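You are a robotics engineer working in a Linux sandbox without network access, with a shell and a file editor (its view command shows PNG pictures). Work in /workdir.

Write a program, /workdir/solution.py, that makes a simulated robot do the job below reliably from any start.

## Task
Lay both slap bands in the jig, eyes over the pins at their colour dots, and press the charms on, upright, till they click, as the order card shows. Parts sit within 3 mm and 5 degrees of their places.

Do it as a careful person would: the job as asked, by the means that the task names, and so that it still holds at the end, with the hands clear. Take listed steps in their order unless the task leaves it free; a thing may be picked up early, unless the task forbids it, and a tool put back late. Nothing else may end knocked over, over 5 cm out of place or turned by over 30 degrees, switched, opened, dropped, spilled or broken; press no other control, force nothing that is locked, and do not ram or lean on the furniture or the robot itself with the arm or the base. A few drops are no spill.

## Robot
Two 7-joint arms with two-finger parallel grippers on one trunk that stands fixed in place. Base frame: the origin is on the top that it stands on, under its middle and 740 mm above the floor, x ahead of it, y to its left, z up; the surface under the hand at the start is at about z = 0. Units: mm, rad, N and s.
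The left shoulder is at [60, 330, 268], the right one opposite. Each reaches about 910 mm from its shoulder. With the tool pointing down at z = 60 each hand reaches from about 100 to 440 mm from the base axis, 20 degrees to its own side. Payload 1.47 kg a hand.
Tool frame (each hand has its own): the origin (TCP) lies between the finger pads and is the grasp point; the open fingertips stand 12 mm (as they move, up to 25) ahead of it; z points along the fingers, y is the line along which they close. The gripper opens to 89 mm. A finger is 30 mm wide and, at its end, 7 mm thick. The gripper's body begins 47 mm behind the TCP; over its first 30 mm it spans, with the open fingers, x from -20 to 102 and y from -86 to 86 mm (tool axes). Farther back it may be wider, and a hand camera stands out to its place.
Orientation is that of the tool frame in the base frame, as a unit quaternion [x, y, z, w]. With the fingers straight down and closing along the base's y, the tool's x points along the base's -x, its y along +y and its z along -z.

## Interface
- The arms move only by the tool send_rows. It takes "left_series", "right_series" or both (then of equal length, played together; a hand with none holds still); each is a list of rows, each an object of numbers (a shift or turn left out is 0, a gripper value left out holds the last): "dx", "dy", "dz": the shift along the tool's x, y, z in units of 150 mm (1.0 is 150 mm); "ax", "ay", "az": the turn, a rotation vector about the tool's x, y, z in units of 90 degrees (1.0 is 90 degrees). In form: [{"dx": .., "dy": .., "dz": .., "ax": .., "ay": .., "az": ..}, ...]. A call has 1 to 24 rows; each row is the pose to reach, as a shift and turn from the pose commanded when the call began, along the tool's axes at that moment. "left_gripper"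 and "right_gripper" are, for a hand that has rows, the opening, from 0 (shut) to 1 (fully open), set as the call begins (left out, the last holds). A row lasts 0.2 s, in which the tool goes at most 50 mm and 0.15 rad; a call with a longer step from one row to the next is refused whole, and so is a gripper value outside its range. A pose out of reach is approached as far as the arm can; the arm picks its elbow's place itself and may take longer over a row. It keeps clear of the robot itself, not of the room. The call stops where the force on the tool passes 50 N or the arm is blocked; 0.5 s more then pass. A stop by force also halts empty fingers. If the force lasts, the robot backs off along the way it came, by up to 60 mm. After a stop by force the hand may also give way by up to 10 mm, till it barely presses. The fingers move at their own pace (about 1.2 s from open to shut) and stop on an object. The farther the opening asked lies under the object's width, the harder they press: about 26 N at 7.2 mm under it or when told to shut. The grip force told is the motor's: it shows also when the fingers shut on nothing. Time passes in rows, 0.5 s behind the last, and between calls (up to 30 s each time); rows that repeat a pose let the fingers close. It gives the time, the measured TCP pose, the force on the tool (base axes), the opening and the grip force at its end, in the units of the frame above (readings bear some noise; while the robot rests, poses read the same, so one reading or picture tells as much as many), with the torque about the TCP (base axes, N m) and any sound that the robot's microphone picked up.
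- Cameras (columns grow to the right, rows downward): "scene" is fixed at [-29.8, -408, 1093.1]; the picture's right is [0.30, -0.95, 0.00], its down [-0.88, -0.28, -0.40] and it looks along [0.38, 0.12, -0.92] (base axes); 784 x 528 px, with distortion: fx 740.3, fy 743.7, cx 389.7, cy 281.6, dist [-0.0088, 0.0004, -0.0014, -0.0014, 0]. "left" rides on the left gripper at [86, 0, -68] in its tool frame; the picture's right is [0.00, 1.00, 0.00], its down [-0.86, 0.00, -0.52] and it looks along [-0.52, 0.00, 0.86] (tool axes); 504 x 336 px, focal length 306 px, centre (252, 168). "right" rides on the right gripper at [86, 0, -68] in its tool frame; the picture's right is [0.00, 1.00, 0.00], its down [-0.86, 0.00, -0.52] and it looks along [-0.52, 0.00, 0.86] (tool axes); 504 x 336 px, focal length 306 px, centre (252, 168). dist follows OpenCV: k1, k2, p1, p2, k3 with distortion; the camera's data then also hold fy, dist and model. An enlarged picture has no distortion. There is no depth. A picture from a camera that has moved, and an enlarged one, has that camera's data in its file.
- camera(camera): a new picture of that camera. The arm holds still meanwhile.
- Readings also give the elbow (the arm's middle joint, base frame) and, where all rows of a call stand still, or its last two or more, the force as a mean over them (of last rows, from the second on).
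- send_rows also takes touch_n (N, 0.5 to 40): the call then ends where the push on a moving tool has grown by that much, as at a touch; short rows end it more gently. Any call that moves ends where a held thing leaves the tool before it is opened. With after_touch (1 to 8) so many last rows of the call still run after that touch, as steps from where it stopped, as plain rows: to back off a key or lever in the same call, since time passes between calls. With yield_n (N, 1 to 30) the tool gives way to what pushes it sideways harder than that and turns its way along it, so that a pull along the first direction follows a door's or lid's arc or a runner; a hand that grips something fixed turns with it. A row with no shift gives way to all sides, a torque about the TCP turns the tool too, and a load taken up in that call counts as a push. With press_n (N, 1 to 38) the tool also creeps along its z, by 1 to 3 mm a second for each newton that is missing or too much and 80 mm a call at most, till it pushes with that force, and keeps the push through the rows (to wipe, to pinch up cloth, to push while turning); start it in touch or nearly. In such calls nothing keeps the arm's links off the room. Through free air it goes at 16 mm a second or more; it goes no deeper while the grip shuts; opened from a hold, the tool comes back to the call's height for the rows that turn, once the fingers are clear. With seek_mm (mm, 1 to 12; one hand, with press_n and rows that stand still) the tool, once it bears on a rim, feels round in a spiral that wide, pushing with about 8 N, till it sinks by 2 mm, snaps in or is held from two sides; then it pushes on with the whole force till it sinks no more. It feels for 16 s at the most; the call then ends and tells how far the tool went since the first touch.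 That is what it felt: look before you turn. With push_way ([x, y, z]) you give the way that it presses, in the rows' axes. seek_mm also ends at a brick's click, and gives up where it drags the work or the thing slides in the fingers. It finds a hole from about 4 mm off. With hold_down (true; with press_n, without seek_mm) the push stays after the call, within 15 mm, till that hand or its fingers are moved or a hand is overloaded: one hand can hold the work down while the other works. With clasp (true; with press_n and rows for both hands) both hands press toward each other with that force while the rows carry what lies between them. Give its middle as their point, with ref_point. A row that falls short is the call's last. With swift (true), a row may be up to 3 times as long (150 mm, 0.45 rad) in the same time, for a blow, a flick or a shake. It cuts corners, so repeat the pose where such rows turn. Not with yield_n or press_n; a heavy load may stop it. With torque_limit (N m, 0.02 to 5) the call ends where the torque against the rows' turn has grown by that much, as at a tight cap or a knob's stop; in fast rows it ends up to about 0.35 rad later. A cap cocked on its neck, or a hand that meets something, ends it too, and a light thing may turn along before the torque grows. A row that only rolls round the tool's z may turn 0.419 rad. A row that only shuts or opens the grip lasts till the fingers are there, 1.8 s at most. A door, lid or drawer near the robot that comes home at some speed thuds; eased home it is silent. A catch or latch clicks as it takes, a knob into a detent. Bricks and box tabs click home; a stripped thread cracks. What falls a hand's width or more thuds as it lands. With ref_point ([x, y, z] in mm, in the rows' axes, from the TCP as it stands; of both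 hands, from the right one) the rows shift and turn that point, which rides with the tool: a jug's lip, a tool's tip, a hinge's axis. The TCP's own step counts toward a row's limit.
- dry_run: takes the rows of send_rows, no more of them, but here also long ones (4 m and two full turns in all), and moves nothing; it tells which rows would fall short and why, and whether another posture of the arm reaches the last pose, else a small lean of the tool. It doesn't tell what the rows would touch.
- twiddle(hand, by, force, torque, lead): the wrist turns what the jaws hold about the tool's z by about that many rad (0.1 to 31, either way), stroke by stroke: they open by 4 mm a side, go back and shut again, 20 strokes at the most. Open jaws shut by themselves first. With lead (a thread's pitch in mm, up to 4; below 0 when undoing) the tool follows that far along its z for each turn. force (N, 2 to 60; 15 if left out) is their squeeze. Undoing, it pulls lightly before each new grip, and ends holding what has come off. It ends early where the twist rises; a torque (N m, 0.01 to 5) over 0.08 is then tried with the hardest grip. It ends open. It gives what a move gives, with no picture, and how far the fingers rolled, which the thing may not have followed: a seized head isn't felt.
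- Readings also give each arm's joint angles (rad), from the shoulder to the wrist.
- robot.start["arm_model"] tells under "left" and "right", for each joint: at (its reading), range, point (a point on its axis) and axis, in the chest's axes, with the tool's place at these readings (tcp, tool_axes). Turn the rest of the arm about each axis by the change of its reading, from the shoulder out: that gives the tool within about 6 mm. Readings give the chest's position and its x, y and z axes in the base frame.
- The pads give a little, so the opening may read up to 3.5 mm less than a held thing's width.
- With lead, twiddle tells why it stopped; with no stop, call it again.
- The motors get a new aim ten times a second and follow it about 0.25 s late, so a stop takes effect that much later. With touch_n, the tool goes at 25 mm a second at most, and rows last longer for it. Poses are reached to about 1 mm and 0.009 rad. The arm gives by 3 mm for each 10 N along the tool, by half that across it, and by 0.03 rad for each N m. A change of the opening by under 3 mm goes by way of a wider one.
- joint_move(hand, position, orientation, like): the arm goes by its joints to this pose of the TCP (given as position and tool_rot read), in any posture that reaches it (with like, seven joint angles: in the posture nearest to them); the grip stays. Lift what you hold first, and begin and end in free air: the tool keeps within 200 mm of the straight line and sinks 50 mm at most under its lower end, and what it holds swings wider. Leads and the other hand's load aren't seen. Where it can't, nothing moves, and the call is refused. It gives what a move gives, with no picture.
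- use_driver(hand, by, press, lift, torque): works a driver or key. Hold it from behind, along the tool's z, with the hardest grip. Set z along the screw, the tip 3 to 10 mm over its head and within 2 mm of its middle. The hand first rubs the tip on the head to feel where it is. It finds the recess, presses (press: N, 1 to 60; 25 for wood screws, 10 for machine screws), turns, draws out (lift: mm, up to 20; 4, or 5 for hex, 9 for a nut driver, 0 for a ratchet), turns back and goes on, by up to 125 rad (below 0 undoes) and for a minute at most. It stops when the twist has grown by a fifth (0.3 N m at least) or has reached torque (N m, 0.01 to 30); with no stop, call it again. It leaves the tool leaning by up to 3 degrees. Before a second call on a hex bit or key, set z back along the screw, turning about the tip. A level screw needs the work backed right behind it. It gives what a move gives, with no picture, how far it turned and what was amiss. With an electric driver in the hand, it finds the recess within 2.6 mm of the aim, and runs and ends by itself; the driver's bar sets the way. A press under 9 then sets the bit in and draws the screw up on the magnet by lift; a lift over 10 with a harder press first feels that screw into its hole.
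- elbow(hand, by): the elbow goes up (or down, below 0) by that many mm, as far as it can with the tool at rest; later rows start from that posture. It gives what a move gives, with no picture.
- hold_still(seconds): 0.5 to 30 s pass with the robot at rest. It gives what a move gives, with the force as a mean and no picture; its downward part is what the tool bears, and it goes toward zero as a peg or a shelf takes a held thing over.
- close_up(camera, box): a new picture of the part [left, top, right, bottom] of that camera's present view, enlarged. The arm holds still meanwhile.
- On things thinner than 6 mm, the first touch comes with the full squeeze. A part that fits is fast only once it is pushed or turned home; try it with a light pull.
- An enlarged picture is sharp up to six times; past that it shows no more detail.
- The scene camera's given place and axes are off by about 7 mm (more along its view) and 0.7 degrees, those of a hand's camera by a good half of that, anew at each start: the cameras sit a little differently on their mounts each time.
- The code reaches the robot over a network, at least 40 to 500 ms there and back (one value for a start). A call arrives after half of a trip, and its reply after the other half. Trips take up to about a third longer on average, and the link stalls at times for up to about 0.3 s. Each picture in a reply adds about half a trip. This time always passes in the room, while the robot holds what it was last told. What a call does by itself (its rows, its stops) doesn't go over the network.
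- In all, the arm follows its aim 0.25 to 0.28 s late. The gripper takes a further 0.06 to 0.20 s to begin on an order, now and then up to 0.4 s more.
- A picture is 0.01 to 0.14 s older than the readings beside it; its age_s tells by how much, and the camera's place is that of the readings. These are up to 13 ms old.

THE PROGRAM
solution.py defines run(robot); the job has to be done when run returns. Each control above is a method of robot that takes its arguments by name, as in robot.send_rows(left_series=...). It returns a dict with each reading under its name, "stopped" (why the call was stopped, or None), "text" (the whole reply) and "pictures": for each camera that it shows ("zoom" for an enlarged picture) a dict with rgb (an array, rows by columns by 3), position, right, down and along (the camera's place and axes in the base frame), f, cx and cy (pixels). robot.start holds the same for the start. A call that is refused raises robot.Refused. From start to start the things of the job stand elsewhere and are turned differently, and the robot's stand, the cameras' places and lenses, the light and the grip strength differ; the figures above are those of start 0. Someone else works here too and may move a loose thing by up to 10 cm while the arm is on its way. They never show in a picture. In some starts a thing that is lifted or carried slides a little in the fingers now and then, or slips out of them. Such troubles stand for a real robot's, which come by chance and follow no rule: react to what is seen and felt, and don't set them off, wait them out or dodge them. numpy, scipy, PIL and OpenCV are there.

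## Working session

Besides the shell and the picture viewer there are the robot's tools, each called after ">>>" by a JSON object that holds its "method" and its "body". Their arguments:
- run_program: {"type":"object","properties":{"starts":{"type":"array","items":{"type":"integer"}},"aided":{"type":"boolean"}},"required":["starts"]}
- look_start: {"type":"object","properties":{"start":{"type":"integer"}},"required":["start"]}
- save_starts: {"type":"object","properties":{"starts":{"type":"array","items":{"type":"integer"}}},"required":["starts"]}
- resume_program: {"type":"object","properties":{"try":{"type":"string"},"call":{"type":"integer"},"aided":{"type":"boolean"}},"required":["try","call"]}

Start 0 reads:
time: 0.0
left_position: [460.9, -43.8, 242.9]
left_tool_rot: [0.0, 1.0, 0.0, 0.0]
left_wrist_force: [0.5, -0.1, -0.1]
left_moment: [0.01, 0.01, 0.02]
left_width: 88.7
left_gripper_force: 0.2
left_joint angles: [0.562, 0.258, 0.215, 1.679, -0.059, 1.21, -2.351]
left_elbow: [158.4, 253.7, 538.3]
right_position: [68.3, -730.2, 264.4]
right_tool_rot: [0.0, 1.0, 0.0, 0.0]
right_wrist_force: [0.3, -0.5, -0.5]
right_moment: [0.01, 0.02, -0.02]
right_width: 88.9
right_gripper_force: 0.1
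right_joint angles: [-1.546, -0.253, -0.003, 2.199, -0.002, 1.196, 1.592]
right_elbow: [59.2, -307.1, 567.4]
chest position: [0.0, 0.1, 267.9]
chest axes: [[1.0, 0.0, 0.0], [0.0, 1.0, 0.0], [0.0, 0.0, 1.0]]
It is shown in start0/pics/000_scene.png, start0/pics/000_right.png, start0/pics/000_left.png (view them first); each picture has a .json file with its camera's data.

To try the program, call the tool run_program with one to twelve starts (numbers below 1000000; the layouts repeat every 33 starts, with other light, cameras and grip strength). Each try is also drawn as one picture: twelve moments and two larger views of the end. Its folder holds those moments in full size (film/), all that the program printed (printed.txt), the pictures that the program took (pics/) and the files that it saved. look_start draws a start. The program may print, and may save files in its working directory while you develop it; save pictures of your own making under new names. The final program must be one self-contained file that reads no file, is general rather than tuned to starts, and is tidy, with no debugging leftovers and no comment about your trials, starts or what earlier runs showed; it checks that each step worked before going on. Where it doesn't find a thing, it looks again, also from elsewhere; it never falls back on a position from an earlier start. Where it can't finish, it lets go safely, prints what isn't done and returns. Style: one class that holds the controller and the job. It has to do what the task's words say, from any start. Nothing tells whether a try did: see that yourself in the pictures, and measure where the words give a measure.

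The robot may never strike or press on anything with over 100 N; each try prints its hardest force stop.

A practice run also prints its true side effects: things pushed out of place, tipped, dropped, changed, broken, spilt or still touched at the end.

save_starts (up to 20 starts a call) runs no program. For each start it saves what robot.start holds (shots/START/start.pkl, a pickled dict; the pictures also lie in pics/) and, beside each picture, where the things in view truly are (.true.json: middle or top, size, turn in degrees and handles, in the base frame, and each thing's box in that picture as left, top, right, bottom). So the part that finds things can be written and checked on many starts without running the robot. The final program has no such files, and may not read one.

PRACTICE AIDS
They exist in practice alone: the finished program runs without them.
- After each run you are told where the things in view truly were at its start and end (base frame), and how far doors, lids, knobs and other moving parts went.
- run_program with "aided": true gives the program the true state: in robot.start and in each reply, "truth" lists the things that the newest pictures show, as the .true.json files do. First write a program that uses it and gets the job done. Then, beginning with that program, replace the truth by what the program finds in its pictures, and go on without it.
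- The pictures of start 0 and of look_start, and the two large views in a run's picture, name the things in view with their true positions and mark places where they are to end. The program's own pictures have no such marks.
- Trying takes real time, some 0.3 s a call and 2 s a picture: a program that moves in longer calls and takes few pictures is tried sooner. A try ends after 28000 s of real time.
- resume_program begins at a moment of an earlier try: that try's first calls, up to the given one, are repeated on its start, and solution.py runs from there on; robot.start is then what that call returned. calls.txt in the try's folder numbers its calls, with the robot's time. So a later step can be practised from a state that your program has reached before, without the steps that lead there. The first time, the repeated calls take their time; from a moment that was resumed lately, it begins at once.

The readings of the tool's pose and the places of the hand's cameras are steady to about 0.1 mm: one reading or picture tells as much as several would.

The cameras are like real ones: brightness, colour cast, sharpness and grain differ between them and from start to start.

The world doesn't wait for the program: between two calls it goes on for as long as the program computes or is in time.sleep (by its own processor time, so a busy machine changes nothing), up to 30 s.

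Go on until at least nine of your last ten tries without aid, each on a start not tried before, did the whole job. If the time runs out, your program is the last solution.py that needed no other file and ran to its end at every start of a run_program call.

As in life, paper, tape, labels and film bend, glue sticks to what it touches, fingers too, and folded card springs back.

```bash
cd /workdir; ls -laR . | head -50; for f in start0/pics/*.json; do echo $f; cat $f; echo; done; nproc; free -g; python3 -c "import cv2, scipy, numpy; print(cv2.__version__, scipy.__version__, numpy.__version__)"
```

```text
.:
total 16
drwxr-xr-x  4 agent agent 4096 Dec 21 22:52 .
drwxr-xr-x 22 root  root  4096 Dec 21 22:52 ..
drwxr-xr-x  2 agent agent 4096 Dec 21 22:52 pics
drwxr-xr-x  3 agent agent 4096 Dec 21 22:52 start0

./pics:
total 8
drwxr-xr-x 2 agent agent 4096 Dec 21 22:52 .
drwxr-xr-x 4 agent agent 4096 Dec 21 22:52 ..

./start0:
total 12
drwxr-xr-x 3 agent agent 4096 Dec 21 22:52 .
drwxr-xr-x 4 agent agent 4096 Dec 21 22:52 ..
drwxr-xr-x 2 agent agent 4096 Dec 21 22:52 pics

./start0/pics:
total 908
drwxr-xr-x 2 agent agent   4096 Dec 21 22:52 .
drwxr-xr-x 3 agent agent   4096 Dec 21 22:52 ..
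-rw-r--r-- 1 agent agent    194 Jan  1  1970 000_left.json
-rw-r--r-- 1 agent agent 191300 Jan  1  1970 000_left.png
-rw-r--r-- 1 agent agent    195 Jan  1  1970 000_right.json
-rw-r--r-- 1 agent agent 187595 Jan  1  1970 000_right.png
-rw-r--r-- 1 agent agent    275 Jan  1  1970 000_scene.json
-rw-r--r-- 1 agent agent 524751 Jan  1  1970 000_scene.png
start0/pics/000_left.json
{"position": [374.0, -44.9, 310.9], "right": [-0.0005, 1.0, -0.0005], "down": [0.8555, 0.0006, 0.5179], "along": [0.5179, -0.0001, -0.8555], "f": 305.6, "cx": 252.0, "cy": 168.0, "age_s": 0.039}
start0/pics/000_right.json
{"position": [-18.9, -731.1, 331.7], "right": [-0.0004, 1.0, -0.0004], "down": [0.8556, 0.0005, 0.5176], "along": [0.5176, -0.0002, -0.8556], "f": 305.6, "cx": 252.0, "cy": 168.0, "age_s": 0.025}
start0/pics/000_scene.json
{"position": [-29.8, -408.0, 1093.1], "right": [0.304, -0.9527, 0.0], "down": [-0.8752, -0.2793, -0.395], "along": [0.3763, 0.1201, -0.9187], "f": 740.3, "cx": 389.7, "cy": 281.6, "fy": 743.7, "dist": [-0.0088, 0.0004, -0.0014, -0.0014, 0], "model": "radial", "age_s": 0.029}
2
               total        used        free      shared  buff/cache   available
Mem:               3           0           3           0           0           3
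Swap:              0           0           0
4.12.0 1.16.1 2.3.5
```

View /workdir/start0/pics/000_scene.png

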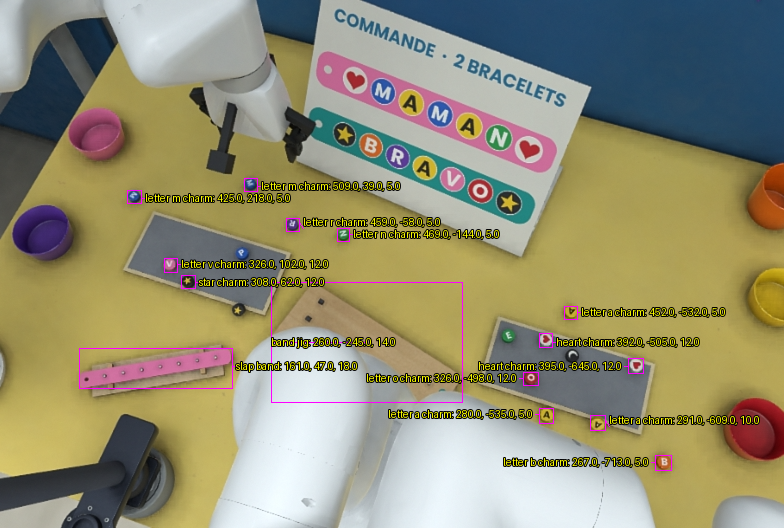

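View /workdir/start0/pics/000_left.png

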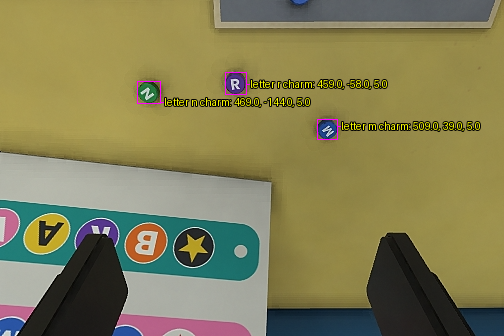

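View /workdir/start0/pics/000_right.png

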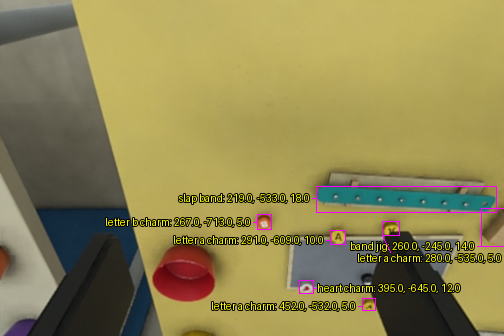

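>>> {"method": "save_starts", "body": {"starts": [0,1,2,3,4,5,6,7,8,9,10,11,12,13,14,15,16,17,18,19]}}

```text
shots/0: start.pkl, pics/000_scene.true.json, pics/000_right.true.json, pics/000_left.true.json
shots/1: start.pkl, pics/000_scene.true.json, pics/000_right.true.json, pics/000_left.true.json
shots/2: start.pkl, pics/000_scene.true.json, pics/000_right.true.json, pics/000_left.true.json
shots/3: start.pkl, pics/000_scene.true.json, pics/000_right.true.json, pics/000_left.true.json
shots/4: start.pkl, pics/000_scene.true.json, pics/000_right.true.json, pics/000_left.true.json
shots/5: start.pkl, pics/000_scene.true.json, pics/000_right.true.json, pics/000_left.true.json
shots/6: start.pkl, pics/000_scene.true.json, pics/000_right.true.json, pics/000_left.true.json
shots/7: start.pkl, pics/000_scene.true.json, pics/000_right.true.json, pics/000_left.true.json
shots/8: start.pkl, pics/000_scene.true.json, pics/000_right.true.json, pics/000_left.true.json
shots/9: start.pkl, pics/000_scene.true.json, pics/000_right.true.json, pics/000_left.true.json
shots/10: start.pkl, pics/000_scene.true.json, pics/000_right.true.json, pics/000_left.true.json
shots/11: start.pkl, pics/000_scene.true.json, pics/000_right.true.json, pics/000_left.true.json
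shots/12: start.pkl, pics/000_scene.true.json, pics/000_right.true.json, pics/000_left.true.json
shots/13: start.pkl, pics/000_scene.true.json, pics/000_right.true.json, pics/000_left.true.json
shots/14: start.pkl, pics/000_scene.true.json, pics/000_right.true.json, pics/000_left.true.json
shots/15: start.pkl, pics/000_scene.true.json, pics/000_right.true.json, pics/000_left.true.json
shots/16: start.pkl, pics/000_scene.true.json, pics/000_right.true.json, pics/000_left.true.json
shots/17: start.pkl, pics/000_scene.true.json, pics/000_right.true.json, pics/000_left.true.json
shots/18: start.pkl, pics/000_scene.true.json, pics/000_right.true.json, pics/000_left.true.json
shots/19: start.pkl, pics/000_scene.true.json, pics/000_right.true.json, pics/000_left.true.json
```

>>> {"method": "look_start", "body": {"start": 1}}

```text
time: 0.0
left_position: [389.0, -44.6, 285.3]
left_tool_rot: [0.0, 1.0, 0.0, 0.0]
left_wrist_force: [-0.9, 0.0, 0.2]
left_moment: [0.01, 0.01, -0.02]
left_width: 88.7
left_gripper_force: 0.2
left_joint angles: [0.77, 0.068, 0.084, 1.796, -0.005, 1.278, -2.286]
left_elbow: [111.1, 278.5, 556.7]
right_position: [422.1, -464.2, 282.0]
right_tool_rot: [0.0, 1.0, 0.0, 0.0]
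right_wrist_force: [0.6, 0.1, 0.1]
right_moment: [0.03, 0.02, 0.0]
right_width: 89.0
right_gripper_force: 0.1
right_joint angles: [-1.121, -0.403, 0.653, 2.194, 0.251, 1.283, 2.56]
right_elbow: [56.8, -243.3, 552.9]
chest position: [-0.1, -0.0, 267.9]
chest axes: [[1.0, 0.0, 0.0], [0.0, 1.0, 0.0], [0.0, 0.0, 1.0]]
head pan, tilt: [-0.188, 1.065]
pictures: runs/002_start1/pics/000_scene.png, runs/002_start1/pics/000_right.png, runs/002_start1/pics/000_left.png
```

```bash
cd /workdir; ls shots/0 shots/0/pics; cat shots/0/pics/000_scene.true.json; echo; cat shots/0/pics/000_right.true.json; echo; python3 -c "
import pickle
d=pickle.load(open('shots/0/start.pkl','rb'))
for k,v in d.items():
    if k=='pictures':
        for c,p in v.items(): print(c,{a:(b if a!='rgb' else b.shape) for a,b in p.items()})
    else: print(k,':',v)
"
```

```text
shots/0:
pics
start.pkl

shots/0/pics:
000_left.json
000_left.png
000_left.true.json
000_right.json
000_right.png
000_right.true.json
000_scene.json
000_scene.png
000_scene.true.json
{"time_s": 0.0, "things": [{"name": "band jig", "centre": [260.0, -245.0, 14.0], "size": [280.0, 150.0, 28.0], "yaw": 75.0, "tilt": 0, "foot_top_z": [0.0, 28.0], "box": [271, 282, 462, 402]}, {"name": "slap band", "centre": [161.0, 47.0, 18.0], "size": [230.0, 25.0, 3.0], "yaw": -62.0, "tilt": 0, "foot_top_z": [16.0, 19.0], "box": [79, 348, 232, 388]}, {"name": "slap band", "centre": [219.0, -533.0, 18.0], "size": [230.0, 25.0, 3.0], "yaw": -95.0, "tilt": 0, "foot_top_z": [16.0, 19.0]}, {"name": "heart charm", "centre": [395.0, -645.0, 12.0], "size": [20.0, 20.0, 10.0], "yaw": 155.0, "tilt": 0, "foot_top_z": [7.0, 17.0], "box": [628, 358, 643, 373]}, {"name": "letter m charm", "centre": [425.0, 218.0, 5.0], "size": [20.0, 20.0, 10.0], "yaw": 164.0, "tilt":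 0, "foot_top_z": [0.0, 10.0], "box": [127, 190, 141, 203]}, {"name": "letter a charm", "centre": [452.0, -532.0, 5.0], "size": [20.0, 20.0, 10.0], "yaw": 85.0, "tilt": 0, "foot_top_z": [0.0, 10.0], "box": [564, 306, 577, 319]}, {"name": "letter m charm", "centre": [509.0, 39.0, 5.0], "size": [20.0, 20.0, 10.0], "yaw": -138.0, "tilt": 0, "foot_top_z": [0.0, 10.0], "box": [244, 178, 257, 191]}, {"name": "letter a charm", "centre": [291.0, -609.0, 10.0], "size": [20.0, 20.0, 10.0], "yaw": 85.0, "tilt": 47, "foot_top_z": [-2.0, 22.0], "box": [590, 415, 605, 430]}, {"name": "letter n charm", "centre": [469.0, -144.0, 5.0], "size": [20.0, 20.0, 10.0], "yaw": -148.0, "tilt": 0, "foot_top_z": [0.0, 10.0], "box": [337, 228, 349, 241]}, {"name": "heart charm", "centre": [392.0, -505.0, 12.0], "size": [20.0, 20.0, 10.0], "yaw": 10.0, "tilt": 0, "foot_top_z": [7.0, 17.0], "box": [539, 333, 552, 347]}, {"name": "star charm", "centre": [308.0, 62.0, 12.0], "size": [20.0, 20.0, 10.0], "yaw": 27.0, "tilt": 0, "foot_top_z": [7.0, 17.0], "box": [181, 275, 195, 288]}, {"name": "letter b charm", "centre": [267.0, -713.0, 5.0], "size": [20.0, 20.0, 10.0], "yaw": -75.0, "tilt": 0, "foot_top_z": [0.0, 10.0], "box": [655, 455, 671, 470]}, {"name": "letter r charm", "centre": [459.0, -58.0, 5.0], "size": [20.0, 20.0, 10.0], "yaw": 96.0, "tilt": 0, "foot_top_z": [0.0, 10.0], "box": [286, 218, 299, 231]}, {"name": "letter a charm", "centre": [280.0, -535.0, 5.0], "size": [20.0, 20.0, 10.0], "yaw": -83.0, "tilt": 0, "foot_top_z": [0.0, 10.0], "box": [539, 408, 553, 423]}, {"name": "letter v charm", "centre": [326.0, 102.0, 12.0], "size": [20.0, 20.0, 10.0], "yaw": -64.0, "tilt": 0, "foot_top_z": [7.0, 17.0], "box": [164, 258, 177, 272]}, {"name": "letter o charm", "centre": [326.0, -498.0, 12.0],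 "size": [20.0, 20.0, 10.0], "yaw": -45.0, "tilt": 0, "foot_top_z": [7.0, 17.0], "box": [523, 372, 538, 385]}]}
{"time_s": 0.0, "things": [{"name": "band jig", "centre": [260.0, -245.0, 14.0], "size": [280.0, 150.0, 28.0], "yaw": 75.0, "tilt": 0, "foot_top_z": [0.0, 28.0], "box": [481, 208, 504, 246]}, {"name": "slap band", "centre": [161.0, 47.0, 18.0], "size": [230.0, 25.0, 3.0], "yaw": -62.0, "tilt": 0, "foot_top_z": [16.0, 19.0]}, {"name": "slap band", "centre": [219.0, -533.0, 18.0], "size": [230.0, 25.0, 3.0], "yaw": -95.0, "tilt": 0, "foot_top_z": [16.0, 19.0], "box": [316, 186, 496, 212]}, {"name": "heart charm", "centre": [395.0, -645.0, 12.0], "size": [20.0, 20.0, 10.0], "yaw": 155.0, "tilt": 0, "foot_top_z": [7.0, 17.0], "box": [299, 280, 313, 293]}, {"name": "letter m charm", "centre": [425.0, 218.0, 5.0], "size": [20.0, 20.0, 10.0], "yaw": 164.0, "tilt": 0, "foot_top_z": [0.0, 10.0]}, {"name": "letter a charm", "centre": [452.0, -532.0, 5.0], "size": [20.0, 20.0, 10.0], "yaw": 85.0, "tilt": 0, "foot_top_z": [0.0, 10.0], "box": [362, 298, 375, 310]}, {"name": "letter m charm", "centre": [509.0, 39.0, 5.0], "size": [20.0, 20.0, 10.0], "yaw": -138.0, "tilt": 0, "foot_top_z": [0.0, 10.0]}, {"name": "letter a charm", "centre": [291.0, -609.0, 10.0], "size": [20.0, 20.0, 10.0], "yaw": 85.0, "tilt": 47, "foot_top_z": [-2.0, 22.0], "box": [330, 230, 345, 244]}, {"name": "letter n charm", "centre": [469.0, -144.0, 5.0], "size": [20.0, 20.0, 10.0], "yaw": -148.0, "tilt": 0, "foot_top_z": [0.0, 10.0]}, {"name": "heart charm", "centre": [392.0, -505.0, 12.0], "size": [20.0, 20.0, 10.0], "yaw": 10.0, "tilt": 0, "foot_top_z": [7.0, 17.0]}, {"name": "star charm", "centre": [308.0, 62.0, 12.0], "size": [20.0, 20.0, 10.0], "yaw": 27.0, "tilt": 0, "foot_top_z": [7.0, 17.0]},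 {"name": "letter b charm", "centre": [267.0, -713.0, 5.0], "size": [20.0, 20.0, 10.0], "yaw": -75.0, "tilt": 0, "foot_top_z": [0.0, 10.0], "box": [257, 214, 271, 229]}, {"name": "letter r charm", "centre": [459.0, -58.0, 5.0], "size": [20.0, 20.0, 10.0], "yaw": 96.0, "tilt": 0, "foot_top_z": [0.0, 10.0]}, {"name": "letter a charm", "centre": [280.0, -535.0, 5.0], "size": [20.0, 20.0, 10.0], "yaw": -83.0, "tilt": 0, "foot_top_z": [0.0, 10.0], "box": [382, 221, 399, 235]}, {"name": "letter v charm", "centre": [326.0, 102.0, 12.0], "size": [20.0, 20.0, 10.0], "yaw": -64.0, "tilt": 0, "foot_top_z": [7.0, 17.0]}, {"name": "letter o charm", "centre": [326.0, -498.0, 12.0], "size": [20.0, 20.0, 10.0], "yaw": -45.0, "tilt": 0, "foot_top_z": [7.0, 17.0]}]}
stopped : None
text : time: 0.0
left_position: [460.9, -43.8, 242.9]
left_tool_rot: [0.0, 1.0, 0.0, 0.0]
left_wrist_force: [0.5, -0.1, -0.1]
left_moment: [0.01, 0.01, 0.02]
left_width: 88.7
left_gripper_force: 0.2
left_joint angles: [0.562, 0.258, 0.215, 1.679, -0.059, 1.21, -2.351]
left_elbow: [158.4, 253.7, 538.3]
right_position: [68.3, -730.2, 264.4]
right_tool_rot: [0.0, 1.0, 0.0, 0.0]
right_wrist_force: [0.3, -0.5, -0.5]
right_moment: [0.01, 0.02, -0.02]
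right_width: 88.9
right_gripper_force: 0.1
right_joint angles: [-1.546, -0.253, -0.003, 2.199, -0.002, 1.196, 1.592]
right_elbow: [59.2, -307.1, 567.4]
chest position: [0.0, 0.1, 267.9]
chest axes: [[1.0, 0.0, 0.0], [0.0, 1.0, 0.0], [0.0, 0.0, 1.0]]
time : 0.0
left_position : [460.9, -43.8, 242.9]
left_tool_rot : [0.0, 1.0, 0.0, 0.0]
left_wrist_force : [0.5, -0.1, -0.1]
left_moment : [0.01, 0.01, 0.02]
left_width : 88.7
left_gripper_force : 0.2
left_joint angles : [0.562, 0.258, 0.215, 1.679, -0.059, 1.21, -2.351]
left_elbow : [158.4, 253.7, 538.3]
right_position : [68.3, -730.2, 264.4]
right_tool_rot : [0.0, 1.0, 0.0, 0.0]
right_wrist_force : [0.3, -0.5, -0.5]
right_moment : [0.01, 0.02, -0.02]
right_width : 88.9
right_gripper_force : 0.1
right_joint angles : [-1.546, -0.253, -0.003, 2.199, -0.002, 1.196, 1.592]
right_elbow : [59.2, -307.1, 567.4]
chest position : [0.0, 0.1, 267.9]
chest axes : [[1.0, 0.0, 0.0], [0.0, 1.0, 0.0], [0.0, 0.0, 1.0]]
scene {'position': array([ -29.8, -408. , 1093.1]), 'right': array([ 0.304 , -0.9527,  0.    ]), 'down': array([-0.8752, -0.2793, -0.395 ]), 'along': array([ 0.3763,  0.1201, -0.9187]), 'f': 740.3, 'cx': 389.7, 'cy': 281.6, 'fy': 743.7, 'dist': array([-0.0088,  0.0004, -0.0014, -0.0014,  0.    ]), 'model': 'radial', 'age_s': 0.029, 'rgb': (528, 784, 3)}
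right {'position': array([ -18.9, -731.1,  331.7]), 'right': array([-4.e-04,  1.e+00, -4.e-04]), 'down': array([8.556e-01, 5.000e-04, 5.176e-01]), 'along': array([ 5.176e-01, -2.000e-04, -8.556e-01]), 'f': 305.6, 'cx': 252.0, 'cy': 168.0, 'age_s': 0.025, 'rgb': (336, 504, 3)}
left {'position': array([374. , -44.9, 310.9]), 'right': array([-5.e-04,  1.e+00, -5.e-04]), 'down': array([8.555e-01, 6.000e-04, 5.179e-01]), 'along': array([ 5.179e-01, -1.000e-04, -8.555e-01]), 'f': 305.6, 'cx': 252.0, 'cy': 168.0, 'age_s': 0.039, 'rgb': (336, 504, 3)}
arm_model : {'left': {'at': [0.56147, 0.25883, 0.21555, 1.67883, -0.05847, 1.21021, -2.35078], 'range': [[-3.05433, 3.05433], [-2.02458, 2.05949], [-3.05433, 3.05433], [-0.05236, 3.15905], [-3.05433, 3.05433], [-1.65806, 3.10669], [-3.05433, 3.05433]], 'point': [[60.0, 330.0, 0.0], [60.0, 330.0, 0.0], [123.5, 290.1, 283.3], [159.4, 254.2, 270.2], [407.3, 10.1, 221.8], [407.3, 10.1, 221.8], [460.7, -43.9, 124.8]], 'axis': [[0.0, 0.0, -1.0], [0.5325, 0.8464, 0.0], [-0.2166, 0.1363, -0.9667], [0.6952, 0.7168, -0.0547], [-0.6581, 0.6652, 0.3527], [0.7109, 0.7033, 0.0], [-0.0001, 0.0, 1.0]], 'slides': [False, False, False, False, False, False, False], 'tcp': [460.7, -43.9, -25.0], 'tool_axes': [[-1.0, 0.0, -0.0001], [0.0, 1.0, 0.0], [0.0001, 0.0, -1.0]]}, 'right': {'at': [-1.54584, -0.25307, -0.00384, 2.19929, -0.00105, 1.19538, 1.59244], 'range': [[-3.05433, 3.05433], [-2.02458, 2.05949], [-3.05433, 3.05433], [-0.05236, 3.15905], [-3.05433, 3.05433], [-1.65806, 3.10669], [-3.05433, 3.05433]], 'point': [[60.0, -330.0, 0.0], [60.0, -330.0, 0.0], [58.2, -256.6, 283.7], [59.2, -307.5, 296.8], [66.7, -654.4, 243.4], [66.7, -654.4, 243.4], [68.3, -730.4, 146.4]], 'axis': [[0.0, 0.0, 1.0], [0.9997, 0.025, 0.0], [-0.0063, 0.2504, 0.9681], [0.9998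, 0.0213, 0.001], [0.0202, -0.9302, -0.3666], [0.9998, 0.0217, -0.0001], [-0.0001, 0.0, -1.0]], 'slides': [False, False, False, False, False, False, False], 'tcp': [68.3, -730.4, -3.4], 'tool_axes': [[-1.0, -0.0001, 0.0001], [-0.0001, 1.0, 0.0], [-0.0001, 0.0, -1.0]]}}
```

```bash
cd /workdir; mkdir -p v; python3 -c "
import cv2,numpy as np
for k in range(0,20,4):
    ims=[cv2.imread(f'shots/{i}/pics/000_scene.png') for i in range(k,k+4)]
    cv2.imwrite(f'v/m{k}.png',np.vstack([np.hstack(ims[:2]),np.hstack(ims[2:])]))
"
```

```text
(no output)
```

View /workdir/v/m0.png

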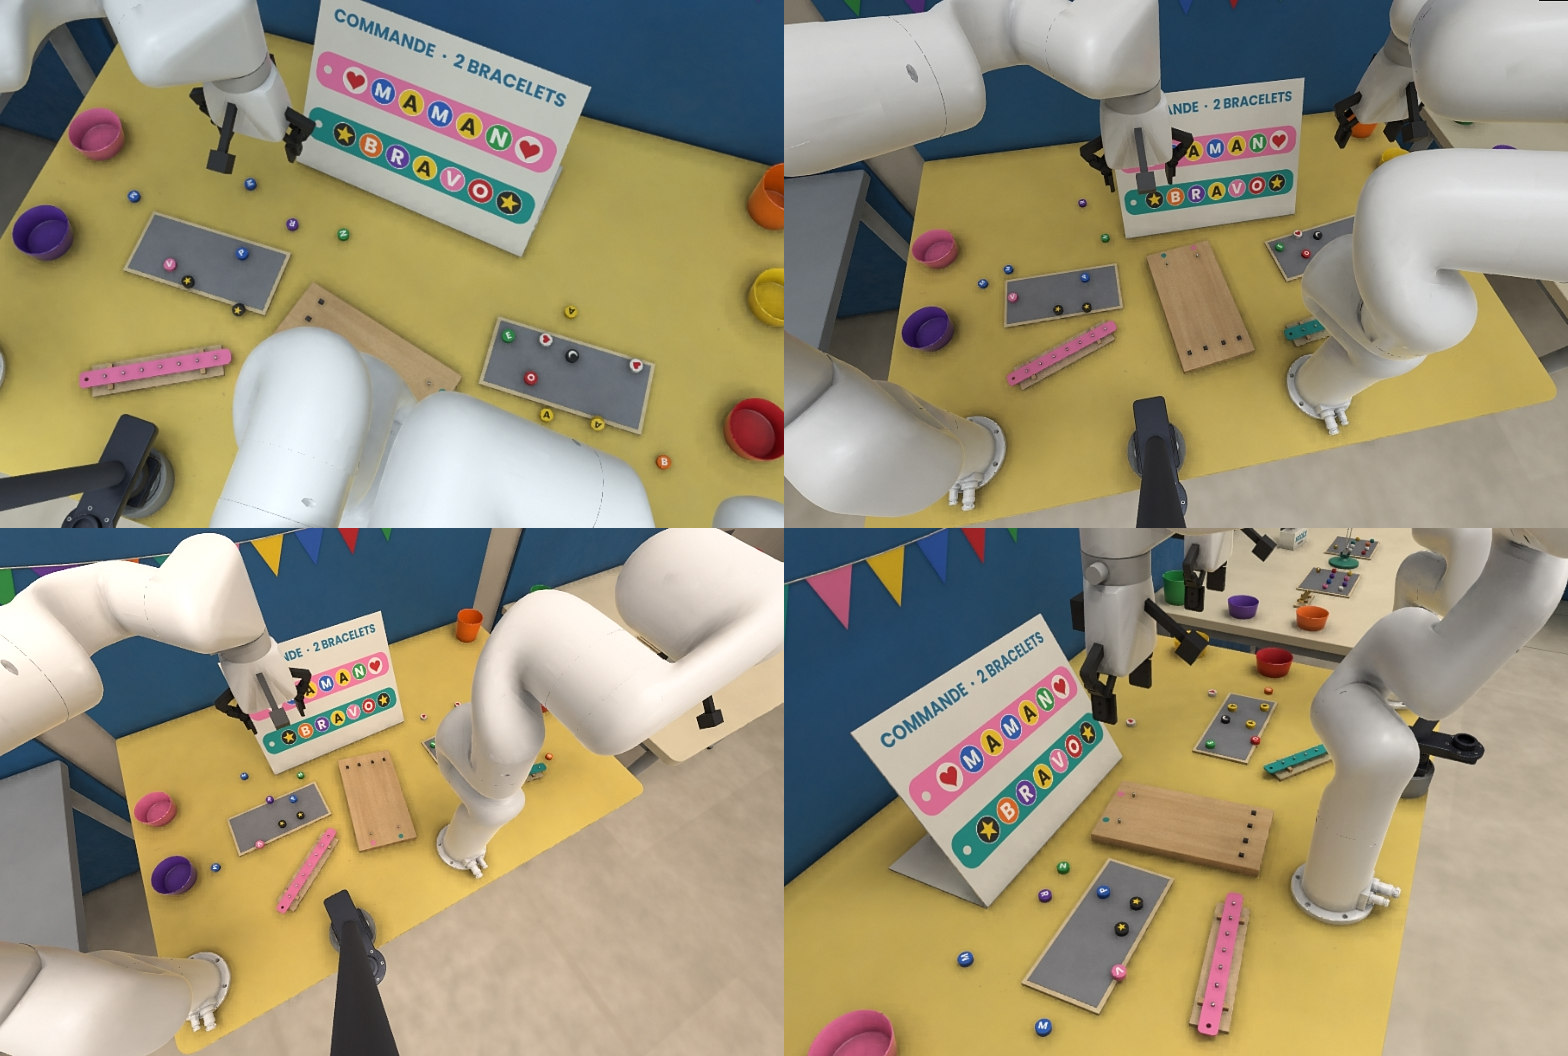

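View /workdir/v/m4.png

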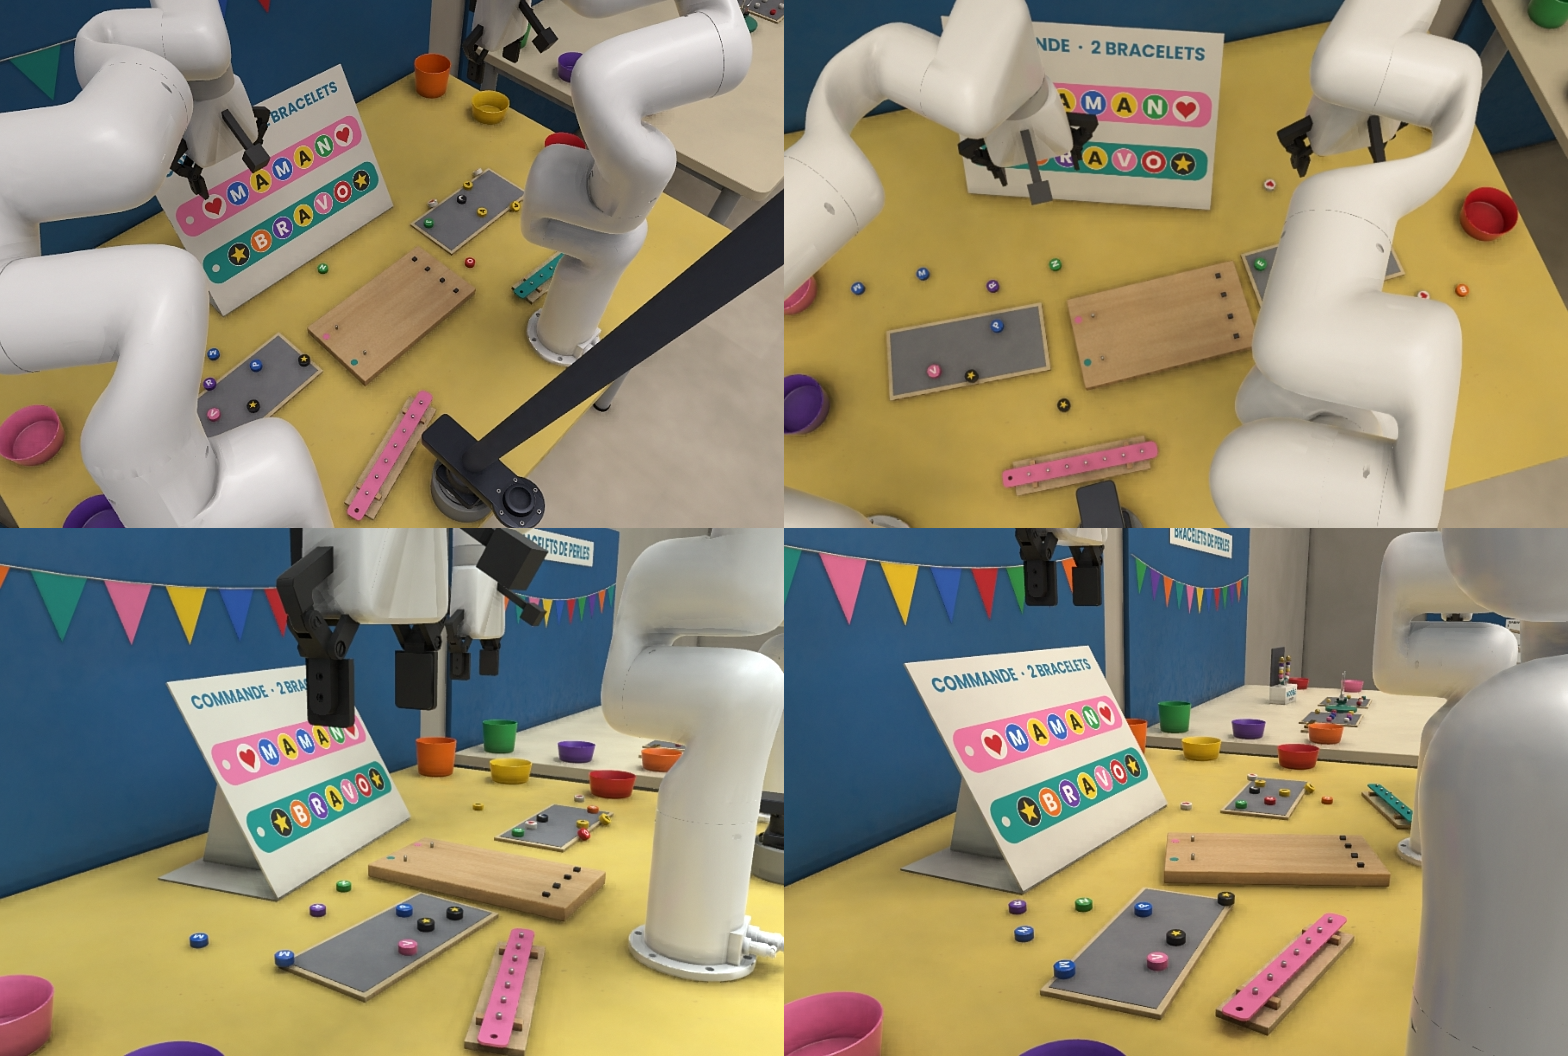

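View /workdir/v/m8.png

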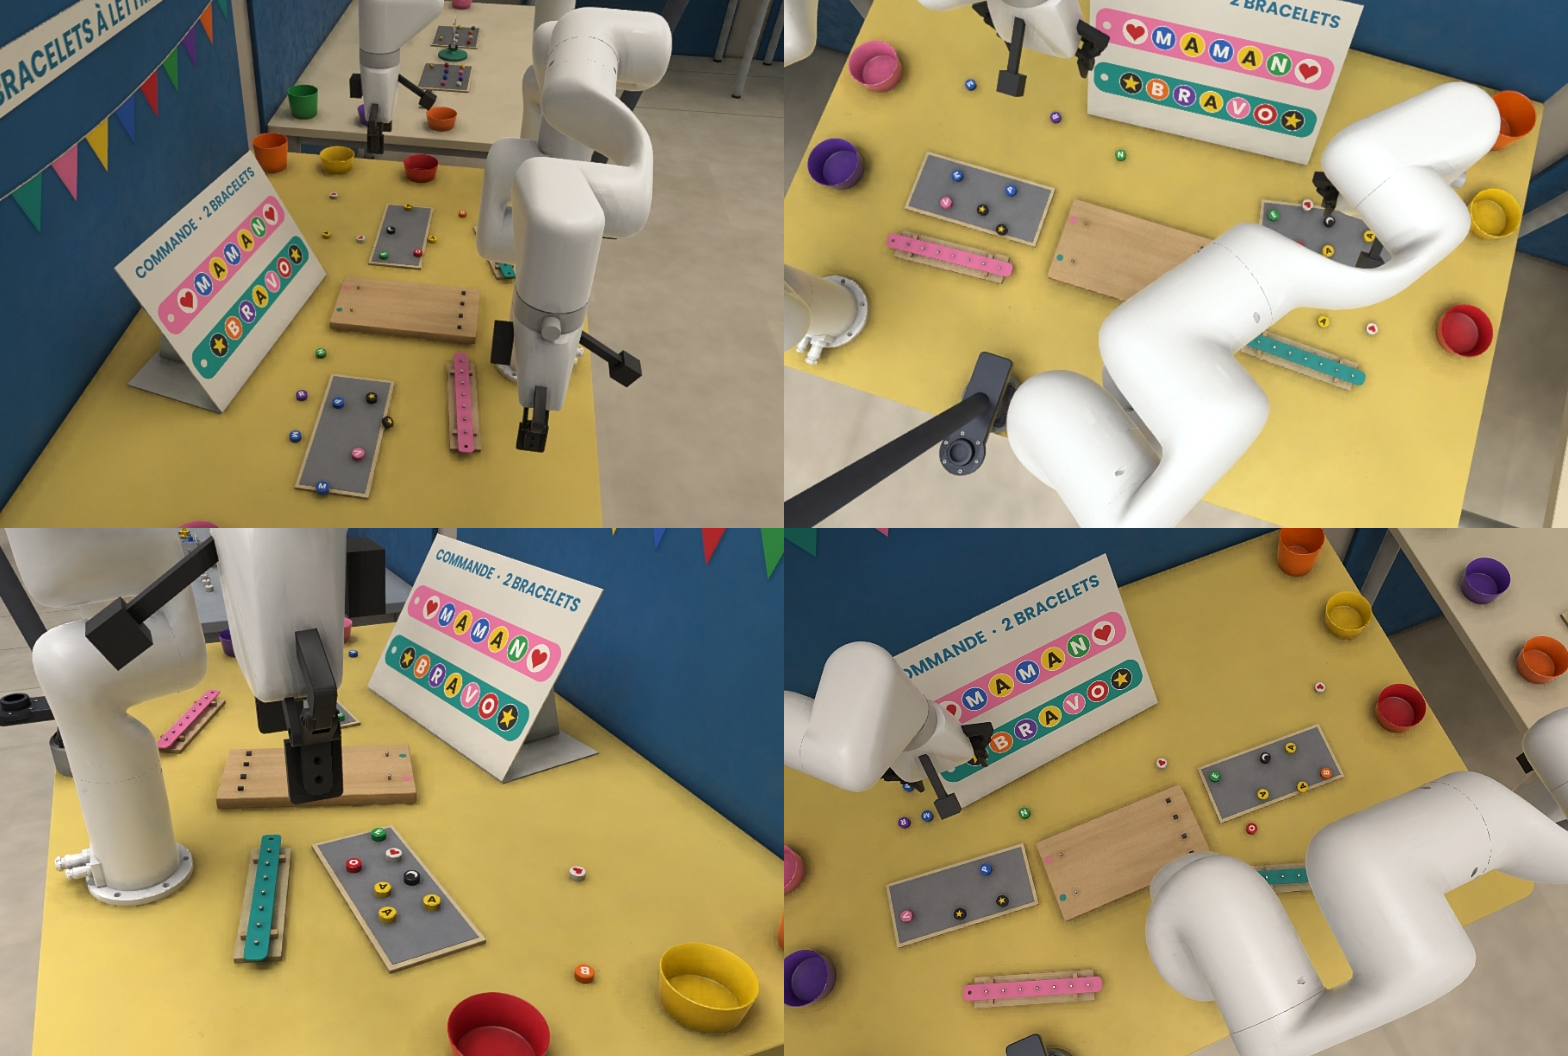

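>>> {"method": "save_starts", "body": {"starts": [20,21,22,23,24,25,26,27,28,29,30,31,32]}}

```text
shots/20: start.pkl, pics/000_scene.true.json, pics/000_right.true.json, pics/000_left.true.json
shots/21: start.pkl, pics/000_scene.true.json, pics/000_right.true.json, pics/000_left.true.json
shots/22: start.pkl, pics/000_scene.true.json, pics/000_right.true.json, pics/000_left.true.json
shots/23: start.pkl, pics/000_scene.true.json, pics/000_right.true.json, pics/000_left.true.json
shots/24: start.pkl, pics/000_scene.true.json, pics/000_right.true.json, pics/000_left.true.json
shots/25: start.pkl, pics/000_scene.true.json, pics/000_right.true.json, pics/000_left.true.json
shots/26: start.pkl, pics/000_scene.true.json, pics/000_right.true.json, pics/000_left.true.json
shots/27: start.pkl, pics/000_scene.true.json, pics/000_right.true.json, pics/000_left.true.json
shots/28: start.pkl, pics/000_scene.true.json, pics/000_right.true.json, pics/000_left.true.json
shots/29: start.pkl, pics/000_scene.true.json, pics/000_right.true.json, pics/000_left.true.json
shots/30: start.pkl, pics/000_scene.true.json, pics/000_right.true.json, pics/000_left.true.json
shots/31: start.pkl, pics/000_scene.true.json, pics/000_right.true.json, pics/000_left.true.json
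shots/32: start.pkl, pics/000_scene.true.json, pics/000_right.true.json, pics/000_left.true.json
```

```bash
cd /workdir; python3 -c "
import json,pickle,numpy as np
for i in range(33):
    T={}
    best=[]
    for c in ['scene','left','right']:
        t=json.load(open(f'shots/{i}/pics/000_{c}.true.json'))['things']
        if len(t)>len(best): best=t
    d=pickle.load(open(f'shots/{i}/start.pkl','rb'))
    s=''
    for t in best:
        if 'charm' not in t['name']: s+=f\" {t['name'][:4]} {[int(x) for x in t['centre'][:2]]} {t['yaw']:.0f};\"
    tl=[(t['name'].replace('letter ','').replace(' charm',''),t['tilt'],int(t['centre'][2])) for t in best if t['tilt']>0]
    print(i,len(best),s,tl, 'L',[int(x) for x in d['left_position']],'R',[int(x) for x in d['right_position']], [int(x) for x in d['pictures']['scene']['position']], d['arm_model']['left']['point'][0], d['chest position'])
"

```

```text
0 16  band [260, -245] 75; slap [161, 47] -62; slap [219, -533] -95; [('a', 47, 10)] L [460, -43, 242] R [68, -730, 264] [-29, -408, 1093] [60.0, 330.0, 0.0] [0.0, 0.1, 267.9]
1 16  band [279, -133] -173; slap [215, 153] -69; slap [182, -408] -83; [] L [389, -44, 285] R [422, -464, 282] [-91, -13, 783] [60.0, 330.0, 0.0] [-0.1, -0.0, 267.9]
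2 16  band [283, -198] -13; slap [183, 34] -56; slap [164, -562] -100; [] L [388, -45, 296] R [68, -730, 261] [-100, -31, 781] [60.0, 330.0, 0.0] [0.2, 0.1, 267.9]
3 16  band [321, 292] -173; slap [169, 520] -79; slap [172, -1] -125; [] L [368, 398, 302] R [384, 73, 320] [49, 997, 682] [60.0, 330.0, 0.0] [0.0, -0.0, 267.9]
4 16  band [303, -150] -90; slap [112, 40] -74; slap [161, -449] -93; orde [600, -135] -91; [('heart', 48, 10), ('a', 42, 10), ('heart', 33, 9)] L [504, 1, 296] R [408, -494, 309] [-160, 323, 895] [60.0, 330.0, 0.0] [-0.1, -0.2, 268.0]
5 16  band [303, -150] -90; slap [119, 20] -93; [] L [462, -26, 286] R [348, -389, 342] [-83, -73, 1101] [60.0, 330.0, 0.0] [-0.1, -0.2, 268.0]
6 16  band [340, 250] 180; slap [184, 514] -73; [('a', 43, 10), ('o', 47, 10)] L [204, 703, 295] R [458, 62, 263] [-61, 1090, 343] [60.0, 330.0, 0.0] [-0.0, -0.1, 267.9]
7 16  band [283, -216] -162; slap [205, 64] -105; slap [138, -541] -70; [('a', 34, 9)] L [462, 0, 343] R [68, -730, 263] [120, 648, 337] [60.0, 330.0, 0.0] [-0.1, 0.2, 268.1]
8 16  band [303, 226] -179; slap [172, 459] -83; slap [141, -15] -72; [('star', 44, 10)] L [86, 729, 288] R [389, 38, 283] [157, 1361, 932] [60.0, 330.0, 0.0] [-0.1, 0.1, 268.0]
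9 16  band [303, -150] -90; slap [214, 166] -87; slap [225, -472] -93; [('b', 31, 9)] L [462, 0, 349] R [384, -454, 321] [70, -282, 1112] [60.0, 330.0, 0.0] [0.0, -0.0, 267.9]
10 16  band [324, -178] 164; slap [164, 80] -119; slap [194, -435] -106; [] L [390, -36, 279] R [193, -707, 335] [115, -1129, 543] [60.0, 330.0, 0.0] [0.1, -0.0, 268.0]
11 16  band [303, -250] -90; slap [146, -23] -110; slap [134, -531] -110; [] L [458, -58, 245] R [68, -730, 318] [36, -227, 1094] [60.0, 330.0, 0.0] [0.1, 0.0, 268.0]
12 16  band [303, -250] -90; slap [180, 30] -108; slap [141, -526] -116; [('star', 29, 9), ('v', 29, 9)] L [388, -46, 295] R [68, -730, 350] [38, -252, 1125] [60.0, 330.0, 0.0] [-0.0, -0.4, 268.1]
13 16  band [289, 278] 173; slap [153, 518] -81; slap [110, 2] -74; [('heart', 43, 10), ('a', 39, 10), ('b', 45, 10)] L [369, 420, 348] R [462, -14, 247] [-4, 892, 897] [60.0, 330.0, 0.0] [0.2, -0.1, 268.1]
14 16  band [274, -243] -171; slap [147, -16] -84; slap [119, -529] -62; [] L [453, -91, 266] R [68, -730, 292] [-7, -171, 1117] [60.0, 330.0, 0.0] [0.2, -0.2, 268.1]
15 16  band [302, 220] -163; slap [213, 502] -95; slap [168, -48] -113; [('v', 33, 9)] L [98, 728, 265] R [504, 45, 273] [173, 1199, 328] [60.0, 330.0, 0.0] [-0.1, 0.0, 268.0]
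16 16  band [283, 221] 7; slap [222, 488] -93; slap [195, -53] -90; [('a', 33, 9), ('v', 47, 10), ('o', 34, 9)] L [390, 507, 321] R [459, 52, 251] [178, 1131, 337] [60.0, 330.0, 0.0] [0.1, -0.1, 268.2]
17 16  band [329, 234] 1; slap [115, 508] -75; [('r', 39, 9)] L [417, 489, 344] R [389, 45, 278] [-140, 1054, 399] [60.0, 330.0, 0.0] [-0.0, 0.2, 267.9]
18 16  band [328, -240] 11; slap [143, 51] -98; slap [106, -501] -58; [] L [388, -51, 311] R [68, -730, 342] [-18, -352, 1116] [60.0, 330.0, 0.0] [-0.1, 0.2, 268.1]
19 16  band [307, -114] -178; slap [236, 296] -85; slap [200, -369] -101; [] L [387, 53, 281] R [426, -318, 262] [-68, -153, 1098] [60.0, 330.0, 0.0] [0.1, 0.0, 268.1]
20 16  band [278, -119] 168; slap [133, 149] -91; slap [175, -436] -85; [] L [504, -4, 318] R [346, -307, 349] [-190, 192, 944] [60.0, 330.0, 0.0] [0.0, -0.0, 268.0]
21 16  band [331, -163] 39; slap [144, 153] -91; slap [231, -452] -89; [] L [462, -13, 272] R [423, -481, 264] [95, -12, 1096] [60.0, 330.0, 0.0] [0.0, 0.0, 267.9]
22 16  band [276, -181] -8; slap [168, 70] -79; slap [119, -514] -104; [] L [388, -46, 293] R [68, -730, 322] [-52, -322, 1105] [60.0, 330.0, 0.0] [-0.0, 0.0, 268.1]
23 16  band [303, -250] -90; slap [102, 20] -79; slap [152, -519] -122; [] L [462, -26, 268] R [68, -730, 264] [0, -163, 1117] [60.0, 330.0, 0.0] [0.1, 0.2, 268.0]
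24 16  band [323, -167] -19; slap [192, 132] -52; slap [198, -452] -113; [('a', 34, 9)] L [386, -67, 316] R [415, -518, 344] [137, -1101, 387] [60.0, 330.0, 0.0] [-0.1, -0.1, 267.9]
25 16  band [253, -141] 166; slap [191, 163] -109; slap [163, -457] -100; [('star', 25, 8), ('o', 34, 9)] L [387, -57, 319] R [82, -730, 260] [41, 755, 450] [60.0, 330.0, 0.0] [0.0, -0.1, 267.9]
26 16  band [315, 259] 17; slap [156, 526] -79; slap [138, -19] -81; [('heart', 31, 9), ('v', 34, 9)] L [345, 473, 337] R [385, 67, 338] [73, 308, 1076] [60.0, 330.0, 0.0] [-0.1, 0.0, 268.0]
27 16  band [292, -180] 19; slap [222, 177] -90; slap [195, -449] -115; [] L [462, -20, 311] R [207, -702, 290] [3, -303, 1098] [60.0, 330.0, 0.0] [-0.0, -0.1, 268.0]
28 16  band [330, -233] 145; slap [121, -74] -85; slap [171, -566] -59; [('a', 38, 9), ('heart', 42, 10), ('star', 46, 10), ('a', 42, 10)] L [387, -58, 295] R [68, -730, 326] [-102, -34, 781] [60.0, 330.0, 0.0] [-0.2, -0.0, 268.0]
29 16  band [266, -176] 0; slap [135, 57] -105; slap [147, -536] -89; [] L [458, -63, 222] R [68, -730, 292] [-43, -191, 1094] [60.0, 330.0, 0.0] [-0.3, -0.1, 267.8]
30 16  band [260, -143] 144; slap [208, 186] -81; slap [182, -467] -117; [('o', 44, 10)] L [500, -3, 287] R [201, -704, 264] [-13, -141, 1106] [60.0, 330.0, 0.0] [0.1, 0.2, 268.0]
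31 16  band [309, 239] 21; slap [134, 525] -101; [('star', 34, 9), ('o', 25, 8)] L [385, 441, 309] R [462, 5, 328] [-54, 824, 894] [60.0, 330.0, 0.0] [0.1, 0.1, 267.8]
32 16  band [263, -172] -173; slap [173, 112] -57; slap [180, -479] -64; [('heart', 46, 10)] L [456, -74, 268] R [186, -710, 299] [-21, -173, 1081] [60.0, 330.0, 0.0] [0.1, -0.0, 268.3]
```

```bash
cd /workdir; python3 -c "
import json,pickle,numpy as np
import matplotlib
" ; python3 -c "import torch" ; pip list 2>/dev/null; which gcc g++ cc; fc-list | head -30
```

```text
Traceback (most recent call last):
  File "<string>", line 3, in <module>
    import matplotlib
ModuleNotFoundError: No module named 'matplotlib'
Traceback (most recent call last):
  File "<string>", line 1, in <module>
    import torch
ModuleNotFoundError: No module named 'torch'
which: no gcc in (/usr/local/sbin:/usr/local/bin:/usr/sbin:/usr/bin:/sbin:/bin)
which: no g++ in (/usr/local/sbin:/usr/local/bin:/usr/sbin:/usr/bin:/sbin:/bin)
which: no cc in (/usr/local/sbin:/usr/local/bin:/usr/sbin:/usr/bin:/sbin:/bin)
bash: fc-list: command not found
```

View /workdir/runs/002_start1/pics/000_scene.png

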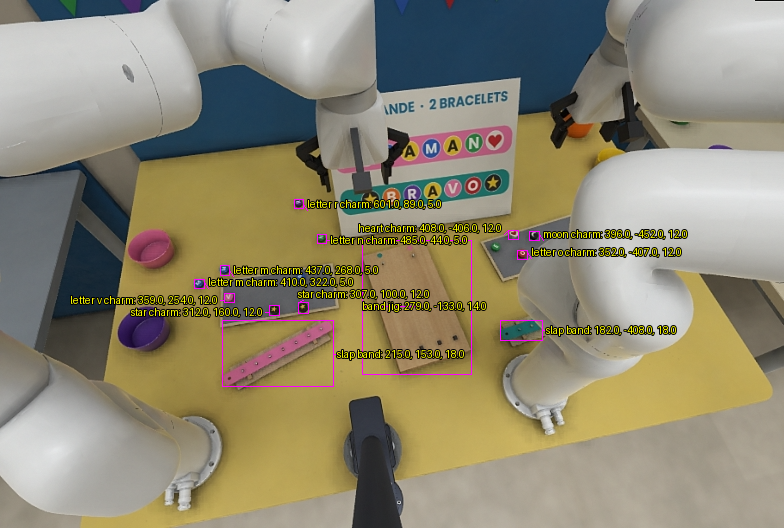

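```bash
cd /workdir; cat > plot_layouts.py <<'E'
import json,pickle,numpy as np,cv2
ims=[]
for i in range(33):
    best=[]
    for c in ['scene','left','right']:
        t=json.load(open(f'shots/{i}/pics/000_{c}.true.json'))['things']
        if len(t)>len(best): best=t
    S=0.22
    im=np.full((170,390,3),255,np.uint8)
    P=lambda x,y:(int(195-y*S),int(155-x*S))
    for y in (330,-330): cv2.circle(im,P(60,y),int(63*S),(0,0,0),1)
    cv2.circle(im,P(0,0),6,(0,0,0),1)
    for t in best:
        x,y,_=t['centre']
        if 'charm' in t['name']:
            cv2.circle(im,P(x,y),2,(0,0,255) if t['tilt'] else (200,0,0),-1)
        else:
            a=np.radians(t['yaw']);u=np.array([np.cos(a),np.sin(a)]);v=np.array([-u[1],u[0]]);s=t['size']
            pts=[P(*(np.array([x,y])+u*s[0]/2*p+v*s[1]/2*q)) for p,q in [(1,1),(1,-1),(-1,-1),(-1,1)]]
            cv2.polylines(im,[np.array(pts)],True,(0,120,0),1)
            cv2.circle(im,P(*(np.array([x,y])-u*s[0]*.45)),2,(0,120,0),-1)
    cv2.putText(im,str(i),(3,14),0,.5,(0,0,0));cv2.rectangle(im,(0,0),(389,169),(128,128,128))
    ims.append(im)
ims+= [ims[0]*0]*3
cv2.imwrite('v/lay.png',np.vstack([np.hstack(ims[k:k+4]) for k in range(0,36,4)]))
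E
python3 plot_layouts.py
```

```text
(no output)
```

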